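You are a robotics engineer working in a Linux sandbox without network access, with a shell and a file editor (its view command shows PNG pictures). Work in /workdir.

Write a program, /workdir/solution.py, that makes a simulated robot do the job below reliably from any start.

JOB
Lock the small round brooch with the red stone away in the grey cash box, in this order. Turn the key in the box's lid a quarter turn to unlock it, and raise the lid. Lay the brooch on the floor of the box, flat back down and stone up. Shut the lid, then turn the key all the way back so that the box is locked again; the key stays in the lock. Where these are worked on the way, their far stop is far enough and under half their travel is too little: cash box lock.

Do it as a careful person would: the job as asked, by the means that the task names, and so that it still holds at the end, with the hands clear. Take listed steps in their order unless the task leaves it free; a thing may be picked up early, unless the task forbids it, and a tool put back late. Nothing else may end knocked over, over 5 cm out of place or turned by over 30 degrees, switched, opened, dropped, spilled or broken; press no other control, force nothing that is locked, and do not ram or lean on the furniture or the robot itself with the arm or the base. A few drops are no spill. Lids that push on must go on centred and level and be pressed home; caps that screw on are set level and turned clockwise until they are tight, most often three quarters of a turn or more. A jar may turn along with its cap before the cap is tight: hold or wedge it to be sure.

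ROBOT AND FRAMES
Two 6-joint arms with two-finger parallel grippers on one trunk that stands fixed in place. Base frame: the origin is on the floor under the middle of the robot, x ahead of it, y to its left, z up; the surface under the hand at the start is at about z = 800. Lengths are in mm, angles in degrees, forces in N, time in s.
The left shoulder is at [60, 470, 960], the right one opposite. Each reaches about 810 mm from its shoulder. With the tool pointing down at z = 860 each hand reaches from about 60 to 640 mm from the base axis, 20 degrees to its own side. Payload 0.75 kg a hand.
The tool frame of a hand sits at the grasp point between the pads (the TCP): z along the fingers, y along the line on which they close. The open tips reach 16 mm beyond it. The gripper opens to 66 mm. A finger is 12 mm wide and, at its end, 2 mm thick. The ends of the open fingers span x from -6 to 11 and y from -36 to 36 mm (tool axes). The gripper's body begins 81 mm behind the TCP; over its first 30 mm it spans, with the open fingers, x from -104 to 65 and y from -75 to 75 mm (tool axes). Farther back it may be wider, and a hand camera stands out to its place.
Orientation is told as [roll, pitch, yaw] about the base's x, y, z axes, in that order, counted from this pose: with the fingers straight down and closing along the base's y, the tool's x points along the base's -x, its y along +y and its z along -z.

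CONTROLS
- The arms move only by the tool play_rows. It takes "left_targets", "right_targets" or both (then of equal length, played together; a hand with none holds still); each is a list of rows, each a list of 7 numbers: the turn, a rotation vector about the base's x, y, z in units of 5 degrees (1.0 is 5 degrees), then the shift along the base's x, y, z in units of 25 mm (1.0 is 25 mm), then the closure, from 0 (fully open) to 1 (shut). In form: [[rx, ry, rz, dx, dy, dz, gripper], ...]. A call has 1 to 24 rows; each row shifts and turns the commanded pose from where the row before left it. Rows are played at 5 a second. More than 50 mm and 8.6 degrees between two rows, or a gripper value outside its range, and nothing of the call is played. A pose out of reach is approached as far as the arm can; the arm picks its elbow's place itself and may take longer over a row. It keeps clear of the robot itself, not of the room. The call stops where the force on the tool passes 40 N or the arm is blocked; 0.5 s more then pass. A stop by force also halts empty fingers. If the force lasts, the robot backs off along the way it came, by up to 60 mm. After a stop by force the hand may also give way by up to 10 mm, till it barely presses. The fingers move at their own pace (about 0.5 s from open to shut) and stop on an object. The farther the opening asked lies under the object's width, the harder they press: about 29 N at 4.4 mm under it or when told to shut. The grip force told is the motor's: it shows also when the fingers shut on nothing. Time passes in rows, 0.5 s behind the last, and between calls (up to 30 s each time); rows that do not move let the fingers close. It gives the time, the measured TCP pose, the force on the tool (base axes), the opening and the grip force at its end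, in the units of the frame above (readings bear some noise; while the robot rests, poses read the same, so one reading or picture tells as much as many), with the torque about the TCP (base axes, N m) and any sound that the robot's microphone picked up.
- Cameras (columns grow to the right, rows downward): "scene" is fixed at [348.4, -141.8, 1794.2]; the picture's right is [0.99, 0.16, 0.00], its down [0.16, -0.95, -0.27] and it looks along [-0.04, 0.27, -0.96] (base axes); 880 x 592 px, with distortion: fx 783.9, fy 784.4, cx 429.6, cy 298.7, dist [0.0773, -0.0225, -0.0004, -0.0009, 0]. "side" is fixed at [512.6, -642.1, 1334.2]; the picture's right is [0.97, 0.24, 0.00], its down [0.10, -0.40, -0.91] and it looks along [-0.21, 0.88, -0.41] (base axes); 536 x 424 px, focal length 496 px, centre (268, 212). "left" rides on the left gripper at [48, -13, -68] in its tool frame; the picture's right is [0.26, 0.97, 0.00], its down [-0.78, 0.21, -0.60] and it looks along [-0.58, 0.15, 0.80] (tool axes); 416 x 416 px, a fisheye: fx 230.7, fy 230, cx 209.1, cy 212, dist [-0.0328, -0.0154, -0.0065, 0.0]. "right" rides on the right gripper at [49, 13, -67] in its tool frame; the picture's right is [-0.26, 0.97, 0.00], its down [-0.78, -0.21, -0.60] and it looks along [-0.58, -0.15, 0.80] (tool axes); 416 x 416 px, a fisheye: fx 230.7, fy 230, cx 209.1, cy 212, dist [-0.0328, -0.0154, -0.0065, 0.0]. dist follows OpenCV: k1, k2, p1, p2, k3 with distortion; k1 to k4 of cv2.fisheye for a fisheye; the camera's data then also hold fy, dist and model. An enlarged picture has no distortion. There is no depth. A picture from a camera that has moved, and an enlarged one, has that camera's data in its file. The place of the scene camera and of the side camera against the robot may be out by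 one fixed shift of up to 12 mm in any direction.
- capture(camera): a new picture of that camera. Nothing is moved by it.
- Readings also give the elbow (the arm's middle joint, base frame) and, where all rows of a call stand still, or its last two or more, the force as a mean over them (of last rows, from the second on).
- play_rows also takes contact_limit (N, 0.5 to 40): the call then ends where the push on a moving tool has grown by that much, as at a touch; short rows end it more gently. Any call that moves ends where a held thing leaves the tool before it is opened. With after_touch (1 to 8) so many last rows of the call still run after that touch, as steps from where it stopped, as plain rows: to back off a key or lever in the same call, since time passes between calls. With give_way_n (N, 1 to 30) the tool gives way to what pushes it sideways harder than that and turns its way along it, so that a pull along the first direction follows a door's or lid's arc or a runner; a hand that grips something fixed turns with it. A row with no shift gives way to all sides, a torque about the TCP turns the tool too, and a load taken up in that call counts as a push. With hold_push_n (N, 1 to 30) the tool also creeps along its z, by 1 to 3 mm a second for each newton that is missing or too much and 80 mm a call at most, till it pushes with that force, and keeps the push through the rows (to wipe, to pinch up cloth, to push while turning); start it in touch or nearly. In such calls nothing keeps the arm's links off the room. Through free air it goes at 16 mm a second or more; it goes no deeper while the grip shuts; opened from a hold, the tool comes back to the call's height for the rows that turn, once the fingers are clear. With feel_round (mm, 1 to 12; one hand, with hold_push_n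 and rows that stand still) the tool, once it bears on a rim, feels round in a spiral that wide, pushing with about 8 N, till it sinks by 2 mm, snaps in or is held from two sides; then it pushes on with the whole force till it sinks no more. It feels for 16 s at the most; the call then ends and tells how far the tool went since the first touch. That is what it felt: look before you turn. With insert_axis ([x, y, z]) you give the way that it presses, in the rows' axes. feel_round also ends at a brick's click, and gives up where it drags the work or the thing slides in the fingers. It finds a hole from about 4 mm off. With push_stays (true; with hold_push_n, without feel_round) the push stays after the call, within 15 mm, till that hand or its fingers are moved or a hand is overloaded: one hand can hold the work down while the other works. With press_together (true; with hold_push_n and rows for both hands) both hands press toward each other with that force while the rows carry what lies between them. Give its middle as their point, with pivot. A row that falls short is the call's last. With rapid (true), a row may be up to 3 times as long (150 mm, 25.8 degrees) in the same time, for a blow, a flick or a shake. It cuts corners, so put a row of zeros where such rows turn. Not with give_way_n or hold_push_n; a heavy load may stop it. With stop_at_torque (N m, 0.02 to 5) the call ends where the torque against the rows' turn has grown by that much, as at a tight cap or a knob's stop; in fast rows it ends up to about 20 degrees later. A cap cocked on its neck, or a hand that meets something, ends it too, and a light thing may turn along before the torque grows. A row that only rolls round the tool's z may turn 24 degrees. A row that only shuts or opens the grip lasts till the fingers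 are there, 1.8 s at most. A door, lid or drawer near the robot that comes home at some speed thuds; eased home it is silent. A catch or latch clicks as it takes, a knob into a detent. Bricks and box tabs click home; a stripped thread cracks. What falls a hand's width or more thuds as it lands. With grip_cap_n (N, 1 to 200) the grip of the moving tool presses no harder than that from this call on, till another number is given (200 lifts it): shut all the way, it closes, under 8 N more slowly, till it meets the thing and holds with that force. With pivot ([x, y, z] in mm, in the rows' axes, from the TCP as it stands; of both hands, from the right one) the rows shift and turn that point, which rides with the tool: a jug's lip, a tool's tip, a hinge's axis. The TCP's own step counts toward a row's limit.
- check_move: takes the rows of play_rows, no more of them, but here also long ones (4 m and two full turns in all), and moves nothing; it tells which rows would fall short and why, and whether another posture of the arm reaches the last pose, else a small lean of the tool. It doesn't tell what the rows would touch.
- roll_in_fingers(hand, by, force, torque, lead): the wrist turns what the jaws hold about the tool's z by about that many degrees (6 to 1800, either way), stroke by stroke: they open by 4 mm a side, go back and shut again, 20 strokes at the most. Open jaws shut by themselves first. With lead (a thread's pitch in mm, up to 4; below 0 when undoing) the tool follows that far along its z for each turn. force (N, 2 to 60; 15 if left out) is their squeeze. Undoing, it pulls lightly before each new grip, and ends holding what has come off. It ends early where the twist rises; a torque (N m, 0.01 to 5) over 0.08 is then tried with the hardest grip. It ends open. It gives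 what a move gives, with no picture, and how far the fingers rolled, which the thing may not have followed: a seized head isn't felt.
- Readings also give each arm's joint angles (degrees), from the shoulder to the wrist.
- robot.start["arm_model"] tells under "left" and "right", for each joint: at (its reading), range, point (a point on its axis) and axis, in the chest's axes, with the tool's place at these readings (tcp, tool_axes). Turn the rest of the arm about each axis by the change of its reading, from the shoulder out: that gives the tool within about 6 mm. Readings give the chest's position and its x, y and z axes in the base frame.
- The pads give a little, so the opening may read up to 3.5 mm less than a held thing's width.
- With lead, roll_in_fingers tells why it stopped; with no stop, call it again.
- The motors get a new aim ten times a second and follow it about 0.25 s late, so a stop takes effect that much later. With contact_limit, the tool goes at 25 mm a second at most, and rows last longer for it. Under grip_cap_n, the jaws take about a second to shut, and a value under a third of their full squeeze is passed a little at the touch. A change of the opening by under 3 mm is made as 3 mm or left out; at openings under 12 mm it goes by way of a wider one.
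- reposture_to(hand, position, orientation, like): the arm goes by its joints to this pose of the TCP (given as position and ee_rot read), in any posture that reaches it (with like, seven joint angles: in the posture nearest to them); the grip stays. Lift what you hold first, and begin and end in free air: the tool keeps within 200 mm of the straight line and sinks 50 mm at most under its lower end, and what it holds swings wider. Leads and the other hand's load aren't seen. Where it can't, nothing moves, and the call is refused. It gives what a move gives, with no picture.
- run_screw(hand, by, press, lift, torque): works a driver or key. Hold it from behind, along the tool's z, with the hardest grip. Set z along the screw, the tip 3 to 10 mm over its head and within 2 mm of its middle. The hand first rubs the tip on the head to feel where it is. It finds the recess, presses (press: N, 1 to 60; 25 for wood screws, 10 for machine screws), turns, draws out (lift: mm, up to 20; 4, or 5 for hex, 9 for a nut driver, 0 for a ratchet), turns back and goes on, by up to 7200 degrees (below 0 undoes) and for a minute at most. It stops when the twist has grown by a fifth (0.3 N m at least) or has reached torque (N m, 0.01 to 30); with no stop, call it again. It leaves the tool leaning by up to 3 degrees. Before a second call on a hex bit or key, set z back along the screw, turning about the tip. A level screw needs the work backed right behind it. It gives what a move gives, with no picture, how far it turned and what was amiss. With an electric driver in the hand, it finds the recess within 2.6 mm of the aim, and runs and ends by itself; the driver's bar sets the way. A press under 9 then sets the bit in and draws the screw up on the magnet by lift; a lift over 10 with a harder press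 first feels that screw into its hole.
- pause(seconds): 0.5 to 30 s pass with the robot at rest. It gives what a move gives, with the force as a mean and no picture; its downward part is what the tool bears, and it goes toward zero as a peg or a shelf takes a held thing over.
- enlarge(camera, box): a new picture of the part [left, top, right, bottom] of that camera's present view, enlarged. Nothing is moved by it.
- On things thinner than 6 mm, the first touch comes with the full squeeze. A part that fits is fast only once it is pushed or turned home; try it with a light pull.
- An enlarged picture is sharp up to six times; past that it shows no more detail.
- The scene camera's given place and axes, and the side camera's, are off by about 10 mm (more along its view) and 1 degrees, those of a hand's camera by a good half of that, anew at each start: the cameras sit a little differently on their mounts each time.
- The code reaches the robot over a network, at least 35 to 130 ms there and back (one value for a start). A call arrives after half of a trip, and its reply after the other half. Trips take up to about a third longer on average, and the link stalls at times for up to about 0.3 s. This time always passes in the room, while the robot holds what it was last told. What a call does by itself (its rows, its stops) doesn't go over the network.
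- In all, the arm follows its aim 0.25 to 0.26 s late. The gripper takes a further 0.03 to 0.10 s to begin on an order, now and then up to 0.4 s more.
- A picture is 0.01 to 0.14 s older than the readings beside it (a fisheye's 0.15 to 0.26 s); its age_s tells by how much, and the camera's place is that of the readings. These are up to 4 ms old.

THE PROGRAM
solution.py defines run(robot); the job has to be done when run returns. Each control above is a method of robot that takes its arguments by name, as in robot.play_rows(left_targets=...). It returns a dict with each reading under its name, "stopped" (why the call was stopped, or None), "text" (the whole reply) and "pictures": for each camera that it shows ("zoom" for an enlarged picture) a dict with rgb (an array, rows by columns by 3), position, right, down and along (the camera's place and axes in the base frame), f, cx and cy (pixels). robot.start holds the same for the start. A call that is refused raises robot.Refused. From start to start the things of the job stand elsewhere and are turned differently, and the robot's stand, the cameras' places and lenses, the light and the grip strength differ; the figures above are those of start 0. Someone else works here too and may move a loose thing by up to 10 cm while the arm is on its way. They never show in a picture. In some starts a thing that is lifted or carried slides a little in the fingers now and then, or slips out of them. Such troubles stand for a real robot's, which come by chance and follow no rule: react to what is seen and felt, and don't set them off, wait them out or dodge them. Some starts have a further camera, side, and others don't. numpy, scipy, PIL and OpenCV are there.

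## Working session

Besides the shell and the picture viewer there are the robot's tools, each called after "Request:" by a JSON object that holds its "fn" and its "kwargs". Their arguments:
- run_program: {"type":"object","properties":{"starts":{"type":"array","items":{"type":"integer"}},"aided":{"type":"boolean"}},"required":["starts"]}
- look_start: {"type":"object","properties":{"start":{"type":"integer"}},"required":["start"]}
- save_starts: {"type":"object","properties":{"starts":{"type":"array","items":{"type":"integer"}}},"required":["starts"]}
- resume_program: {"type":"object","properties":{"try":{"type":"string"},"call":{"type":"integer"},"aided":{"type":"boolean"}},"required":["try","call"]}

Start 0 reads:
clock: 0.0
left_position: [302.6, 185.1, 1137.3]
left_ee_rot: [0.5, 0.3, -0.1]
left_wrist_force: [-0.1, 0.5, 0.3]
left_wrist_torque: [0.0, -0.01, -0.01]
left_opening: 66.0
left_grasp_force: 0.0
left_joint angles: [49.6, 5.6, 0.0, 68.1, -0.1, 107.0, 49.5]
left_elbow: [117.1, 403.1, 1252.9]
right_position: [283.0, -66.1, 1136.4]
right_ee_rot: [-0.7, 0.3, 0.0]
right_wrist_force: [-1.0, 0.0, -1.0]
right_wrist_torque: [0.05, -0.04, -0.01]
right_opening: 66.0
right_grasp_force: 0.1
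right_joint angles: [61.1, 30.1, 0.0, 30.6, 0.0, 120.0, 61.0]
right_elbow: [158.0, -293.1, 1190.1]
chest position: [0.0, -0.1, 960.0]
chest axes: [[1.0, 0.0, 0.0], [0.0, 1.0, 0.0], [0.0, 0.0, 1.0]]
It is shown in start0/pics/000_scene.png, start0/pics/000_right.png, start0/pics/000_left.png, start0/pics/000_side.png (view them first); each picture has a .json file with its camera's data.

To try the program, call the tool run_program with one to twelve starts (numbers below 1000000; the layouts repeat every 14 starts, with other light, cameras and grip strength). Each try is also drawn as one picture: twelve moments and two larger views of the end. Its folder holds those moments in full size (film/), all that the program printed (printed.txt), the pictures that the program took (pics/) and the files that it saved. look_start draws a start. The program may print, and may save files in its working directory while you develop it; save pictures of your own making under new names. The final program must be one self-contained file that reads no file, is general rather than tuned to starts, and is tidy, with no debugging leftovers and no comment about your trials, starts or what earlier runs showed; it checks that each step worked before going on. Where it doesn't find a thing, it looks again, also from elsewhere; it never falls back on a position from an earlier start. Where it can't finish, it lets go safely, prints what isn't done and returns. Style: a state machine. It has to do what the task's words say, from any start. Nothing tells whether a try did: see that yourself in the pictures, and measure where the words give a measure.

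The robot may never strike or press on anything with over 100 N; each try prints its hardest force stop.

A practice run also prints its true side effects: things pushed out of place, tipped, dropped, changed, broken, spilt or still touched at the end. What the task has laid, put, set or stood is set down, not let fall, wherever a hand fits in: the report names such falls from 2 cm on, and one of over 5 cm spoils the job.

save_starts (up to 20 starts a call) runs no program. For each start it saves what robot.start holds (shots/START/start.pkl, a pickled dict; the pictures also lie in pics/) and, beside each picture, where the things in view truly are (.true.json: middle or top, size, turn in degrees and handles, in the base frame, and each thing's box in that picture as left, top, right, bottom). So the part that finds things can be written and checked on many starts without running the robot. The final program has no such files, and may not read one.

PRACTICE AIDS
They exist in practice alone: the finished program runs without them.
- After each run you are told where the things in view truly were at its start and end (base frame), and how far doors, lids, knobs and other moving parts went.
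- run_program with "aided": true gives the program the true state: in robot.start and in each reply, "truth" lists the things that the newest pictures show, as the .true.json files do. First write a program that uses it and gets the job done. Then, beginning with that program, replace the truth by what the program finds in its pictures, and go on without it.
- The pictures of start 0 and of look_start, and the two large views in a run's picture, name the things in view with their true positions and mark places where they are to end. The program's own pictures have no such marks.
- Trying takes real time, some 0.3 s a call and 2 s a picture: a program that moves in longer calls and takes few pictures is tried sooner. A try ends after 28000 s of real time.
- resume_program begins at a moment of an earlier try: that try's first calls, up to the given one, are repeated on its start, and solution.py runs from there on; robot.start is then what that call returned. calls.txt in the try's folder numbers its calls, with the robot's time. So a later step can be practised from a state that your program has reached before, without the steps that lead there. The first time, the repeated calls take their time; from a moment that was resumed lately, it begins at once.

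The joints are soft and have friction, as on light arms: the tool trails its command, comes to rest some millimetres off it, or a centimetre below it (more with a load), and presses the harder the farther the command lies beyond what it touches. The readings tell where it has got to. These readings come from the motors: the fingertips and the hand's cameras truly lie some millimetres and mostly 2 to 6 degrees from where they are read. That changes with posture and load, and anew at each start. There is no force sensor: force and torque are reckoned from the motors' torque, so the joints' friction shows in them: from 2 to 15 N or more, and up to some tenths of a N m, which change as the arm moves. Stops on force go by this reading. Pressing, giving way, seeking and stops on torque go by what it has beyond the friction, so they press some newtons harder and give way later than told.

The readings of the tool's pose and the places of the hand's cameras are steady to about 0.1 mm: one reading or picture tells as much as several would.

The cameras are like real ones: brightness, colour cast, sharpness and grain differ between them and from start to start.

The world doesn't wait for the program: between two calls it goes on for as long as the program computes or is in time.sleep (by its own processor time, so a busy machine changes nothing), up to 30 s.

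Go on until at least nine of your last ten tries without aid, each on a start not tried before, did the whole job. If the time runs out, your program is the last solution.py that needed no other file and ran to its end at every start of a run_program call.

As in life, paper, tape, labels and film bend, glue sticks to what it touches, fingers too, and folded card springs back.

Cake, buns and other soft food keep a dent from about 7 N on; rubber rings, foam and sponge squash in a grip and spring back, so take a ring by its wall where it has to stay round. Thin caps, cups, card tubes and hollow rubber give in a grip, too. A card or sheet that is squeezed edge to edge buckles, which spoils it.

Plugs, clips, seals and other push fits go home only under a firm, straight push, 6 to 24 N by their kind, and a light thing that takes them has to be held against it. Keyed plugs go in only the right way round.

```bash
cd /workdir && ls -laR . | head -50 && for f in start0/pics/*.json; do echo $f; cat $f; echo; done; nproc; free -g; python3 -V; pip list 2>/dev/null
```

```text
.:
total 16
drwxr-xr-x  4 agent agent 4096 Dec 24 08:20 .
drwxr-xr-x 22 root  root  4096 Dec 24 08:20 ..
drwxr-xr-x  2 agent agent 4096 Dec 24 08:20 pics
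drwxr-xr-x  3 agent agent 4096 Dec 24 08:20 start0

./pics:
total 8
drwxr-xr-x 2 agent agent 4096 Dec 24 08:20 .
drwxr-xr-x 4 agent agent 4096 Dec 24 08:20 ..

./start0:
total 12
drwxr-xr-x 3 agent agent 4096 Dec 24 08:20 .
drwxr-xr-x 4 agent agent 4096 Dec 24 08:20 ..
drwxr-xr-x 2 agent agent 4096 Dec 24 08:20 pics

./start0/pics:
total 1364
drwxr-xr-x 2 agent agent   4096 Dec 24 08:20 .
drwxr-xr-x 3 agent agent   4096 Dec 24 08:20 ..
-rw-r--r-- 1 agent agent    270 Jan  1  1970 000_left.json
-rw-r--r-- 1 agent agent 225651 Jan  1  1970 000_left.png
-rw-r--r-- 1 agent agent    272 Jan  1  1970 000_right.json
-rw-r--r-- 1 agent agent 231933 Jan  1  1970 000_right.png
-rw-r--r-- 1 agent agent    275 Jan  1  1970 000_scene.json
-rw-r--r-- 1 agent agent 593826 Jan  1  1970 000_scene.png
-rw-r--r-- 1 agent agent    193 Jan  1  1970 000_side.json
-rw-r--r-- 1 agent agent 312166 Jan  1  1970 000_side.png
start0/pics/000_left.json
{"position": [254.3, 172.8, 1206.1], "right": [-0.2566, 0.9665, 0.0091], "down": [0.779, 0.2013, 0.5939], "along": [0.5721, 0.1595, -0.8045], "f": 230.7, "cx": 209.1, "cy": 212.0, "fy": 230.0, "dist": [-0.0328, -0.0154, -0.0065, 0.0], "model": "fisheye", "age_s": 0.225}
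start0/pics/000_right.json
{"position": [234.7, -52.1, 1202.9], "right": [0.2539, 0.9672, -0.0134], "down": [0.779, -0.1963, 0.5954], "along": [0.5732, -0.1616, -0.8033], "f": 230.7, "cx": 209.1, "cy": 212.0, "fy": 230.0, "dist": [-0.0328, -0.0154, -0.0065, 0.0], "model": "fisheye", "age_s": 0.176}
start0/pics/000_scene.json
{"position": [348.4, -141.8, 1794.2], "right": [0.9869, 0.1616, 0.0], "down": [0.1555, -0.9495, -0.2726], "along": [-0.0441, 0.269, -0.9621], "f": 783.9, "cx": 429.6, "cy": 298.7, "fy": 784.4, "dist": [0.0773, -0.0225, -0.0004, -0.0009, 0], "model": "radial", "age_s": 0.127}
start0/pics/000_side.json
{"position": [512.6, -642.1, 1334.2], "right": [0.9718, 0.2356, 0.0], "down": [0.0977, -0.4028, -0.91], "along": [-0.2144, 0.8844, -0.4145], "f": 496.2, "cx": 268.0, "cy": 212.0, "age_s": 0.11}
2
               total        used        free      shared  buff/cache   available
Mem:               3           0           3           0           0           3
Swap:              0           0           0
Python 3.13.15
```

View /workdir/start0/pics/000_scene.png

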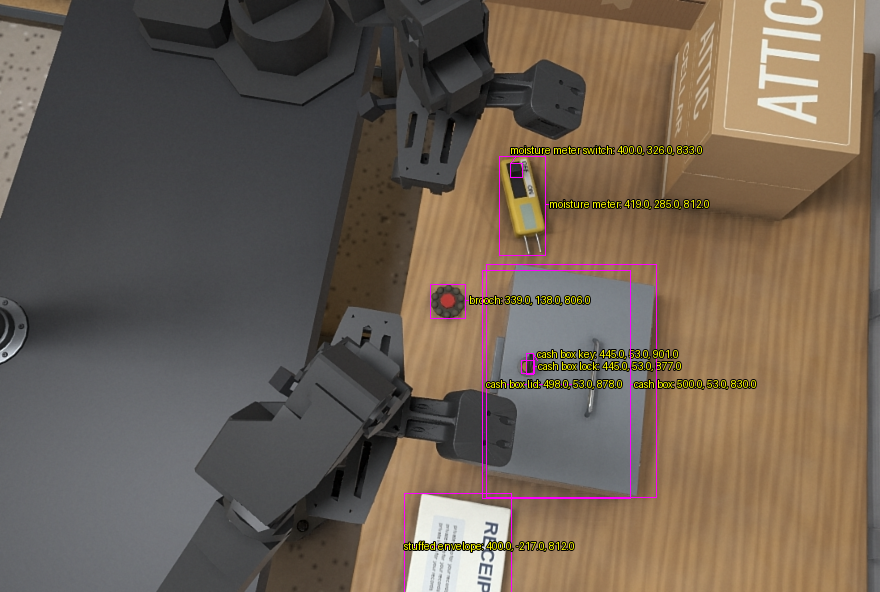

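View /workdir/start0/pics/000_right.png

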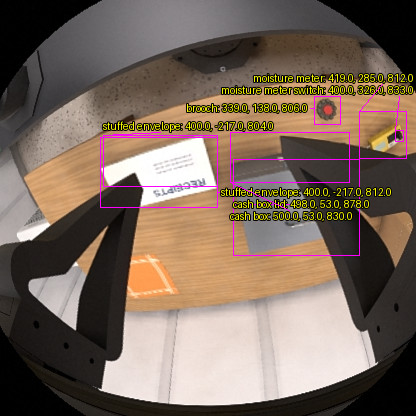

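View /workdir/start0/pics/000_left.png

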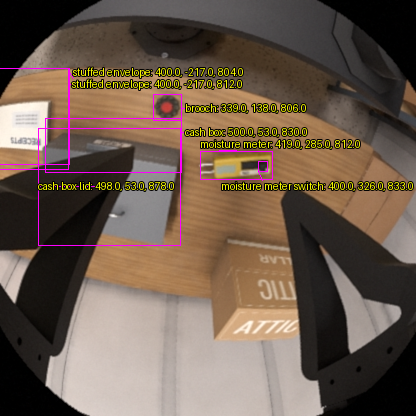

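View /workdir/start0/pics/000_side.png

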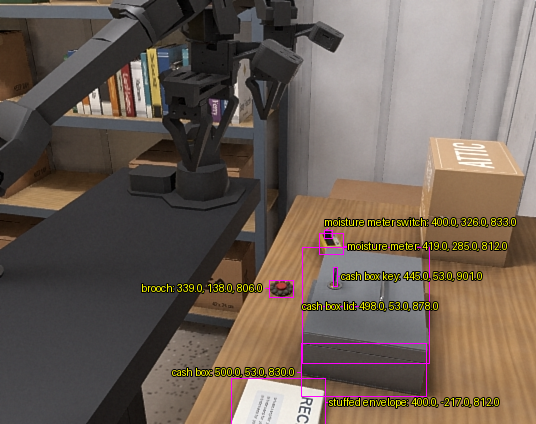

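Request:
{"fn": "save_starts", "kwargs": {"starts": [0,1,2,3,4,5,6,7,8,9,10,11,12,13,14,15,16,17,18,19]}}

```text
shots/0: start.pkl, pics/000_scene.true.json, pics/000_right.true.json, pics/000_left.true.json, pics/000_side.true.json
shots/1: start.pkl, pics/000_scene.true.json, pics/000_right.true.json, pics/000_left.true.json, pics/000_side.true.json
shots/2: start.pkl, pics/000_scene.true.json, pics/000_right.true.json, pics/000_left.true.json, pics/000_side.true.json
shots/3: start.pkl, pics/000_scene.true.json, pics/000_right.true.json, pics/000_left.true.json, pics/000_side.true.json
shots/4: start.pkl, pics/000_scene.true.json, pics/000_right.true.json, pics/000_left.true.json, pics/000_side.true.json
shots/5: start.pkl, pics/000_scene.true.json, pics/000_right.true.json, pics/000_left.true.json, pics/000_side.true.json
shots/6: start.pkl, pics/000_scene.true.json, pics/000_right.true.json, pics/000_left.true.json, pics/000_side.true.json
shots/7: start.pkl, pics/000_scene.true.json, pics/000_right.true.json, pics/000_left.true.json, pics/000_side.true.json
shots/8: start.pkl, pics/000_scene.true.json, pics/000_right.true.json, pics/000_left.true.json, pics/000_side.true.json
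shots/9: start.pkl, pics/000_scene.true.json, pics/000_right.true.json, pics/000_left.true.json, pics/000_side.true.json
shots/10: start.pkl, pics/000_scene.true.json, pics/000_right.true.json, pics/000_left.true.json, pics/000_side.true.json
shots/11: start.pkl, pics/000_scene.true.json, pics/000_right.true.json, pics/000_left.true.json, pics/000_side.true.json
shots/12: start.pkl, pics/000_scene.true.json, pics/000_right.true.json, pics/000_left.true.json, pics/000_side.true.json
shots/13: start.pkl, pics/000_scene.true.json, pics/000_right.true.json, pics/000_left.true.json, pics/000_side.true.json
shots/14: start.pkl, pics/000_scene.true.json, pics/000_right.true.json, pics/000_left.true.json, pics/000_side.true.json
shots/15: start.pkl, pics/000_scene.true.json, pics/000_right.true.json, pics/000_left.true.json, pics/000_side.true.json
shots/16: start.pkl, pics/000_scene.true.json, pics/000_right.true.json, pics/000_left.true.json, pics/000_side.true.json
shots/17: start.pkl, pics/000_scene.true.json, pics/000_right.true.json, pics/000_left.true.json, pics/000_side.true.json
shots/18: start.pkl, pics/000_scene.true.json, pics/000_right.true.json, pics/000_left.true.json, pics/000_side.true.json
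shots/19: start.pkl, pics/000_scene.true.json, pics/000_right.true.json, pics/000_left.true.json, pics/000_side.true.json
```

```bash
cd /workdir && ls shots/0 shots/0/pics; cat shots/0/pics/000_scene.true.json; echo; python3 -c "
import pickle,pprint
s=pickle.load(open('shots/0/start.pkl','rb'))
for k,v in s.items():
    if k=='pictures':
        for c,p in v.items():
            print(c,{a:(b if a!='rgb' else b.shape) for a,b in p.items()})
    else: print(k, repr(v))
"; python3 -c "import cv2, scipy, numpy; print(cv2.__version__, scipy.__version__, numpy.__version__)"; python3 -c "import matplotlib"
```

```text
shots/0:
pics
start.pkl

shots/0/pics:
000_left.json
000_left.png
000_left.true.json
000_right.json
000_right.png
000_right.true.json
000_scene.json
000_scene.png
000_scene.true.json
000_side.json
000_side.png
000_side.true.json
{"time_s": 0.0, "things": [{"name": "cash box lock", "centre": [445.0, 53.0, 877.0], "handles": [[445.0, 53.0, 904.0]], "moves": "turns", "axis": [0.0, 0.0, -1.0], "pivot": [445.0, 53.0, 885.0], "now": -0.0, "shut_open": [0.0, 90.0], "box": [521, 360, 534, 373]}, {"name": "cash box lid", "centre": [498.0, 53.0, 878.0], "handles": [[408.0, 53.0, 865.0]], "moves": "turns", "axis": [0.0, 1.0, 0.0], "pivot": [587.0, 53.0, 861.0], "now": -0.0, "shut_open": [0.0, 100.0], "box": [486, 264, 656, 497]}, {"name": "brooch", "centre": [339.0, 138.0, 806.0], "size": [44.0, 42.0, 13.0], "yaw": 132.0, "tilt": 0, "foot_top_z": [800.0, 813.0], "box": [430, 284, 465, 318]}, {"name": "cash box key", "centre": [445.0, 53.0, 901.0], "size": [24.0, 4.0, 32.0], "yaw": 90.0, "tilt": 0, "foot_top_z": [885.0, 917.0], "box": [526, 353, 533, 374]}, {"name": "moisture meter switch", "centre": [400.0, 326.0, 833.0], "handles": [[400.0, 326.0, 836.0]], "moves": "slides",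 "axis": [0.34, -0.94, 0.0], "now": 0.0, "shut_open": [0.0, 22.0], "box": [510, 163, 522, 177]}, {"name": "moisture meter", "centre": [419.0, 285.0, 812.0], "size": [136.0, 40.0, 24.0], "yaw": -70.0, "tilt": 0, "foot_top_z": [800.0, 824.0], "box": [499, 156, 545, 255]}, {"name": "stuffed envelope", "centre": [400.0, -217.0, 812.0], "size": [220.0, 110.0, 8.0], "yaw": -90.0, "tilt": 0, "foot_top_z": [808.0, 816.0], "box": [404, 493, 511, 599]}, {"name": "stuffed envelope", "centre": [400.0, -217.0, 804.0], "size": [220.0, 110.0, 8.0], "yaw": -90.0, "tilt": 0, "foot_top_z": [800.0, 808.0]}, {"name": "cash box", "centre": [500.0, 53.0, 830.0], "size": [250.0, 170.0, 60.0], "yaw": -90.0, "tilt": 0, "foot_top_z": [800.0, 860.0], "box": [482, 270, 630, 498]}]}
stopped None
text 'clock: 0.0\nleft_position: [302.6, 185.1, 1137.3]\nleft_ee_rot: [0.5, 0.3, -0.1]\nleft_wrist_force: [-0.1, 0.5, 0.3]\nleft_wrist_torque: [0.0, -0.01, -0.01]\nleft_opening: 66.0\nleft_grasp_force: 0.0\nleft_joint angles: [49.6, 5.6, 0.0, 68.1, -0.1, 107.0, 49.5]\nleft_elbow: [117.1, 403.1, 1252.9]\nright_position: [283.0, -66.1, 1136.4]\nright_ee_rot: [-0.7, 0.3, 0.0]\nright_wrist_force: [-1.0, 0.0, -1.0]\nright_wrist_torque: [0.05, -0.04, -0.01]\nright_opening: 66.0\nright_grasp_force: 0.1\nright_joint angles: [61.1, 30.1, 0.0, 30.6, 0.0, 120.0, 61.0]\nright_elbow: [158.0, -293.1, 1190.1]\nchest position: [0.0, -0.1, 960.0]\nchest axes: [[1.0, 0.0, 0.0], [0.0, 1.0, 0.0], [0.0, 0.0, 1.0]]'
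clock 0.0
left_position [302.6, 185.1, 1137.3]
left_ee_rot [0.5, 0.3, -0.1]
left_wrist_force [-0.1, 0.5, 0.3]
left_wrist_torque [0.0, -0.01, -0.01]
left_opening 66.0
left_grasp_force 0.0
left_joint angles [49.6, 5.6, 0.0, 68.1, -0.1, 107.0, 49.5]
left_elbow [117.1, 403.1, 1252.9]
right_position [283.0, -66.1, 1136.4]
right_ee_rot [-0.7, 0.3, 0.0]
right_wrist_force [-1.0, 0.0, -1.0]
right_wrist_torque [0.05, -0.04, -0.01]
right_opening 66.0
right_grasp_force 0.1
right_joint angles [61.1, 30.1, 0.0, 30.6, 0.0, 120.0, 61.0]
right_elbow [158.0, -293.1, 1190.1]
chest position [0.0, -0.1, 960.0]
chest axes [[1.0, 0.0, 0.0], [0.0, 1.0, 0.0], [0.0, 0.0, 1.0]]
scene {'position': array([ 348.4, -141.8, 1794.2]), 'right': array([0.9869, 0.1616, 0.    ]), 'down': array([ 0.1555, -0.9495, -0.2726]), 'along': array([-0.0441,  0.269 , -0.9621]), 'f': 783.9, 'cx': 429.6, 'cy': 298.7, 'fy': 784.4, 'dist': array([ 0.0773, -0.0225, -0.0004, -0.0009,  0.    ]), 'model': 'radial', 'age_s': 0.127, 'rgb': (592, 880, 3)}
right {'position': array([ 234.7,  -52.1, 1202.9]), 'right': array([ 0.2539,  0.9672, -0.0134]), 'down': array([ 0.779 , -0.1963,  0.5954]), 'along': array([ 0.5732, -0.1616, -0.8033]), 'f': 230.7, 'cx': 209.1, 'cy': 212.0, 'fy': 230.0, 'dist': array([-0.0328, -0.0154, -0.0065,  0.    ]), 'model': 'fisheye', 'age_s': 0.176, 'rgb': (416, 416, 3)}
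left {'position': array([ 254.3,  172.8, 1206.1]), 'right': array([-0.2566,  0.9665,  0.0091]), 'down': array([0.779 , 0.2013, 0.5939]), 'along': array([ 0.5721,  0.1595, -0.8045]), 'f': 230.7, 'cx': 209.1, 'cy': 212.0, 'fy': 230.0, 'dist': array([-0.0328, -0.0154, -0.0065,  0.    ]), 'model': 'fisheye', 'age_s': 0.225, 'rgb': (416, 416, 3)}
side {'position': array([ 512.6, -642.1, 1334.2]), 'right': array([0.9718, 0.2356, 0.    ]), 'down': array([ 0.0977, -0.4028, -0.91  ]), 'along': array([-0.2144,  0.8844, -0.4145]), 'f': 496.2, 'cx': 268.0, 'cy': 212.0, 'age_s': 0.11, 'rgb': (424, 536, 3)}
arm_model {'left': {'at': [49.63, 5.6, 0.0, 68.07, -0.06, 106.96, 49.51], 'range': [[-175.0, 175.0], [-104.0, 70.0], [0.0, 0.0], [2.0, 178.0], [-175.0, 175.0], [-105.0, 126.0], [-175.0, 175.0]], 'point': [[60.0, 470.0, -48.0], [60.0, 470.0, 0.0], [60.0, 470.0, 0.0], [117.3, 402.6, 292.8], [241.6, 256.3, 349.0], [303.8, 183.2, 377.2], [303.1, 184.2, 272.4]], 'axis': [[0.0, 0.0, -1.0], [0.7619, 0.6477, 0.0], [0.0, 0.0, 0.0], [0.7619, 0.6477, 0.0], [-0.6215, 0.7311, -0.2813], [0.7617, 0.6479, 0.0011], [0.0063, -0.009, 0.9999]], 'slides': [False, False, False, False, False, False, False], 'tcp': [302.6, 185.0, 177.4], 'tool_axes': [[-1.0, 0.001, 0.0055], [0.0011, 1.0, 0.009], [-0.0055, 0.009, -0.9999]]}, 'right': {'at': [61.12, 30.13, 0.0, 30.6, -0.03, 120.0, 61.02], 'range': [[-175.0, 175.0], [-104.0, 70.0], [0.0, 0.0], [2.0, 178.0], [-175.0, 175.0], [-105.0, 126.0], [-175.0, 175.0]], 'point': [[60.0, -470.0, -48.1], [60.0, -470.0, 0.0], [60.0, -470.0, 0.0], [157.6, -293.0, 229.6], [241.9, -140.3, 327.4], [284.0, -63.9, 376.3], [283.4, -65.1, 271.5]], 'axis': [[0.0, 0.0, 1.0], [-0.8756, 0.4829, 0.0], [0.0, 0.0, 0.0], [-0.8756, 0.4829, 0.0], [0.4213, 0.7639, 0.4889], [-0.8755, 0.4832,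 -0.0004], [-0.0058, -0.0114, -0.9999]], 'slides': [False, False, False, False, False, False, False], 'tcp': [282.9, -66.2, 176.5], 'tool_axes': [[-1.0, -0.0006, 0.005], [-0.0007, 0.9999, -0.0114], [-0.005, -0.0114, -0.9999]]}}
4.12.0 1.16.1 2.3.5Traceback (most recent call last):
  File "<string>", line 1, in <module>
    import matplotlib
ModuleNotFoundError: No module named 'matplotlib'
```

```bash
cd /workdir && mkdir -p dev && python3 -c "
from PIL import Image, ImageDraw
for name,rng in (('a',range(0,6)),('b',range(6,12)),('c',range(12,18))):
    W=Image.new('RGB',(880*2,592*3))
    for i,s in enumerate(rng):
        im=Image.open(f'shots/{s}/pics/000_scene.png').convert('RGB')
        ImageDraw.Draw(im).text((5,5),str(s),fill='yellow')
        W.paste(im,((i%2)*880,(i//2)*592))
    W.save(f'dev/scenes_{name}.png')
"
```

```text
(no output)
```

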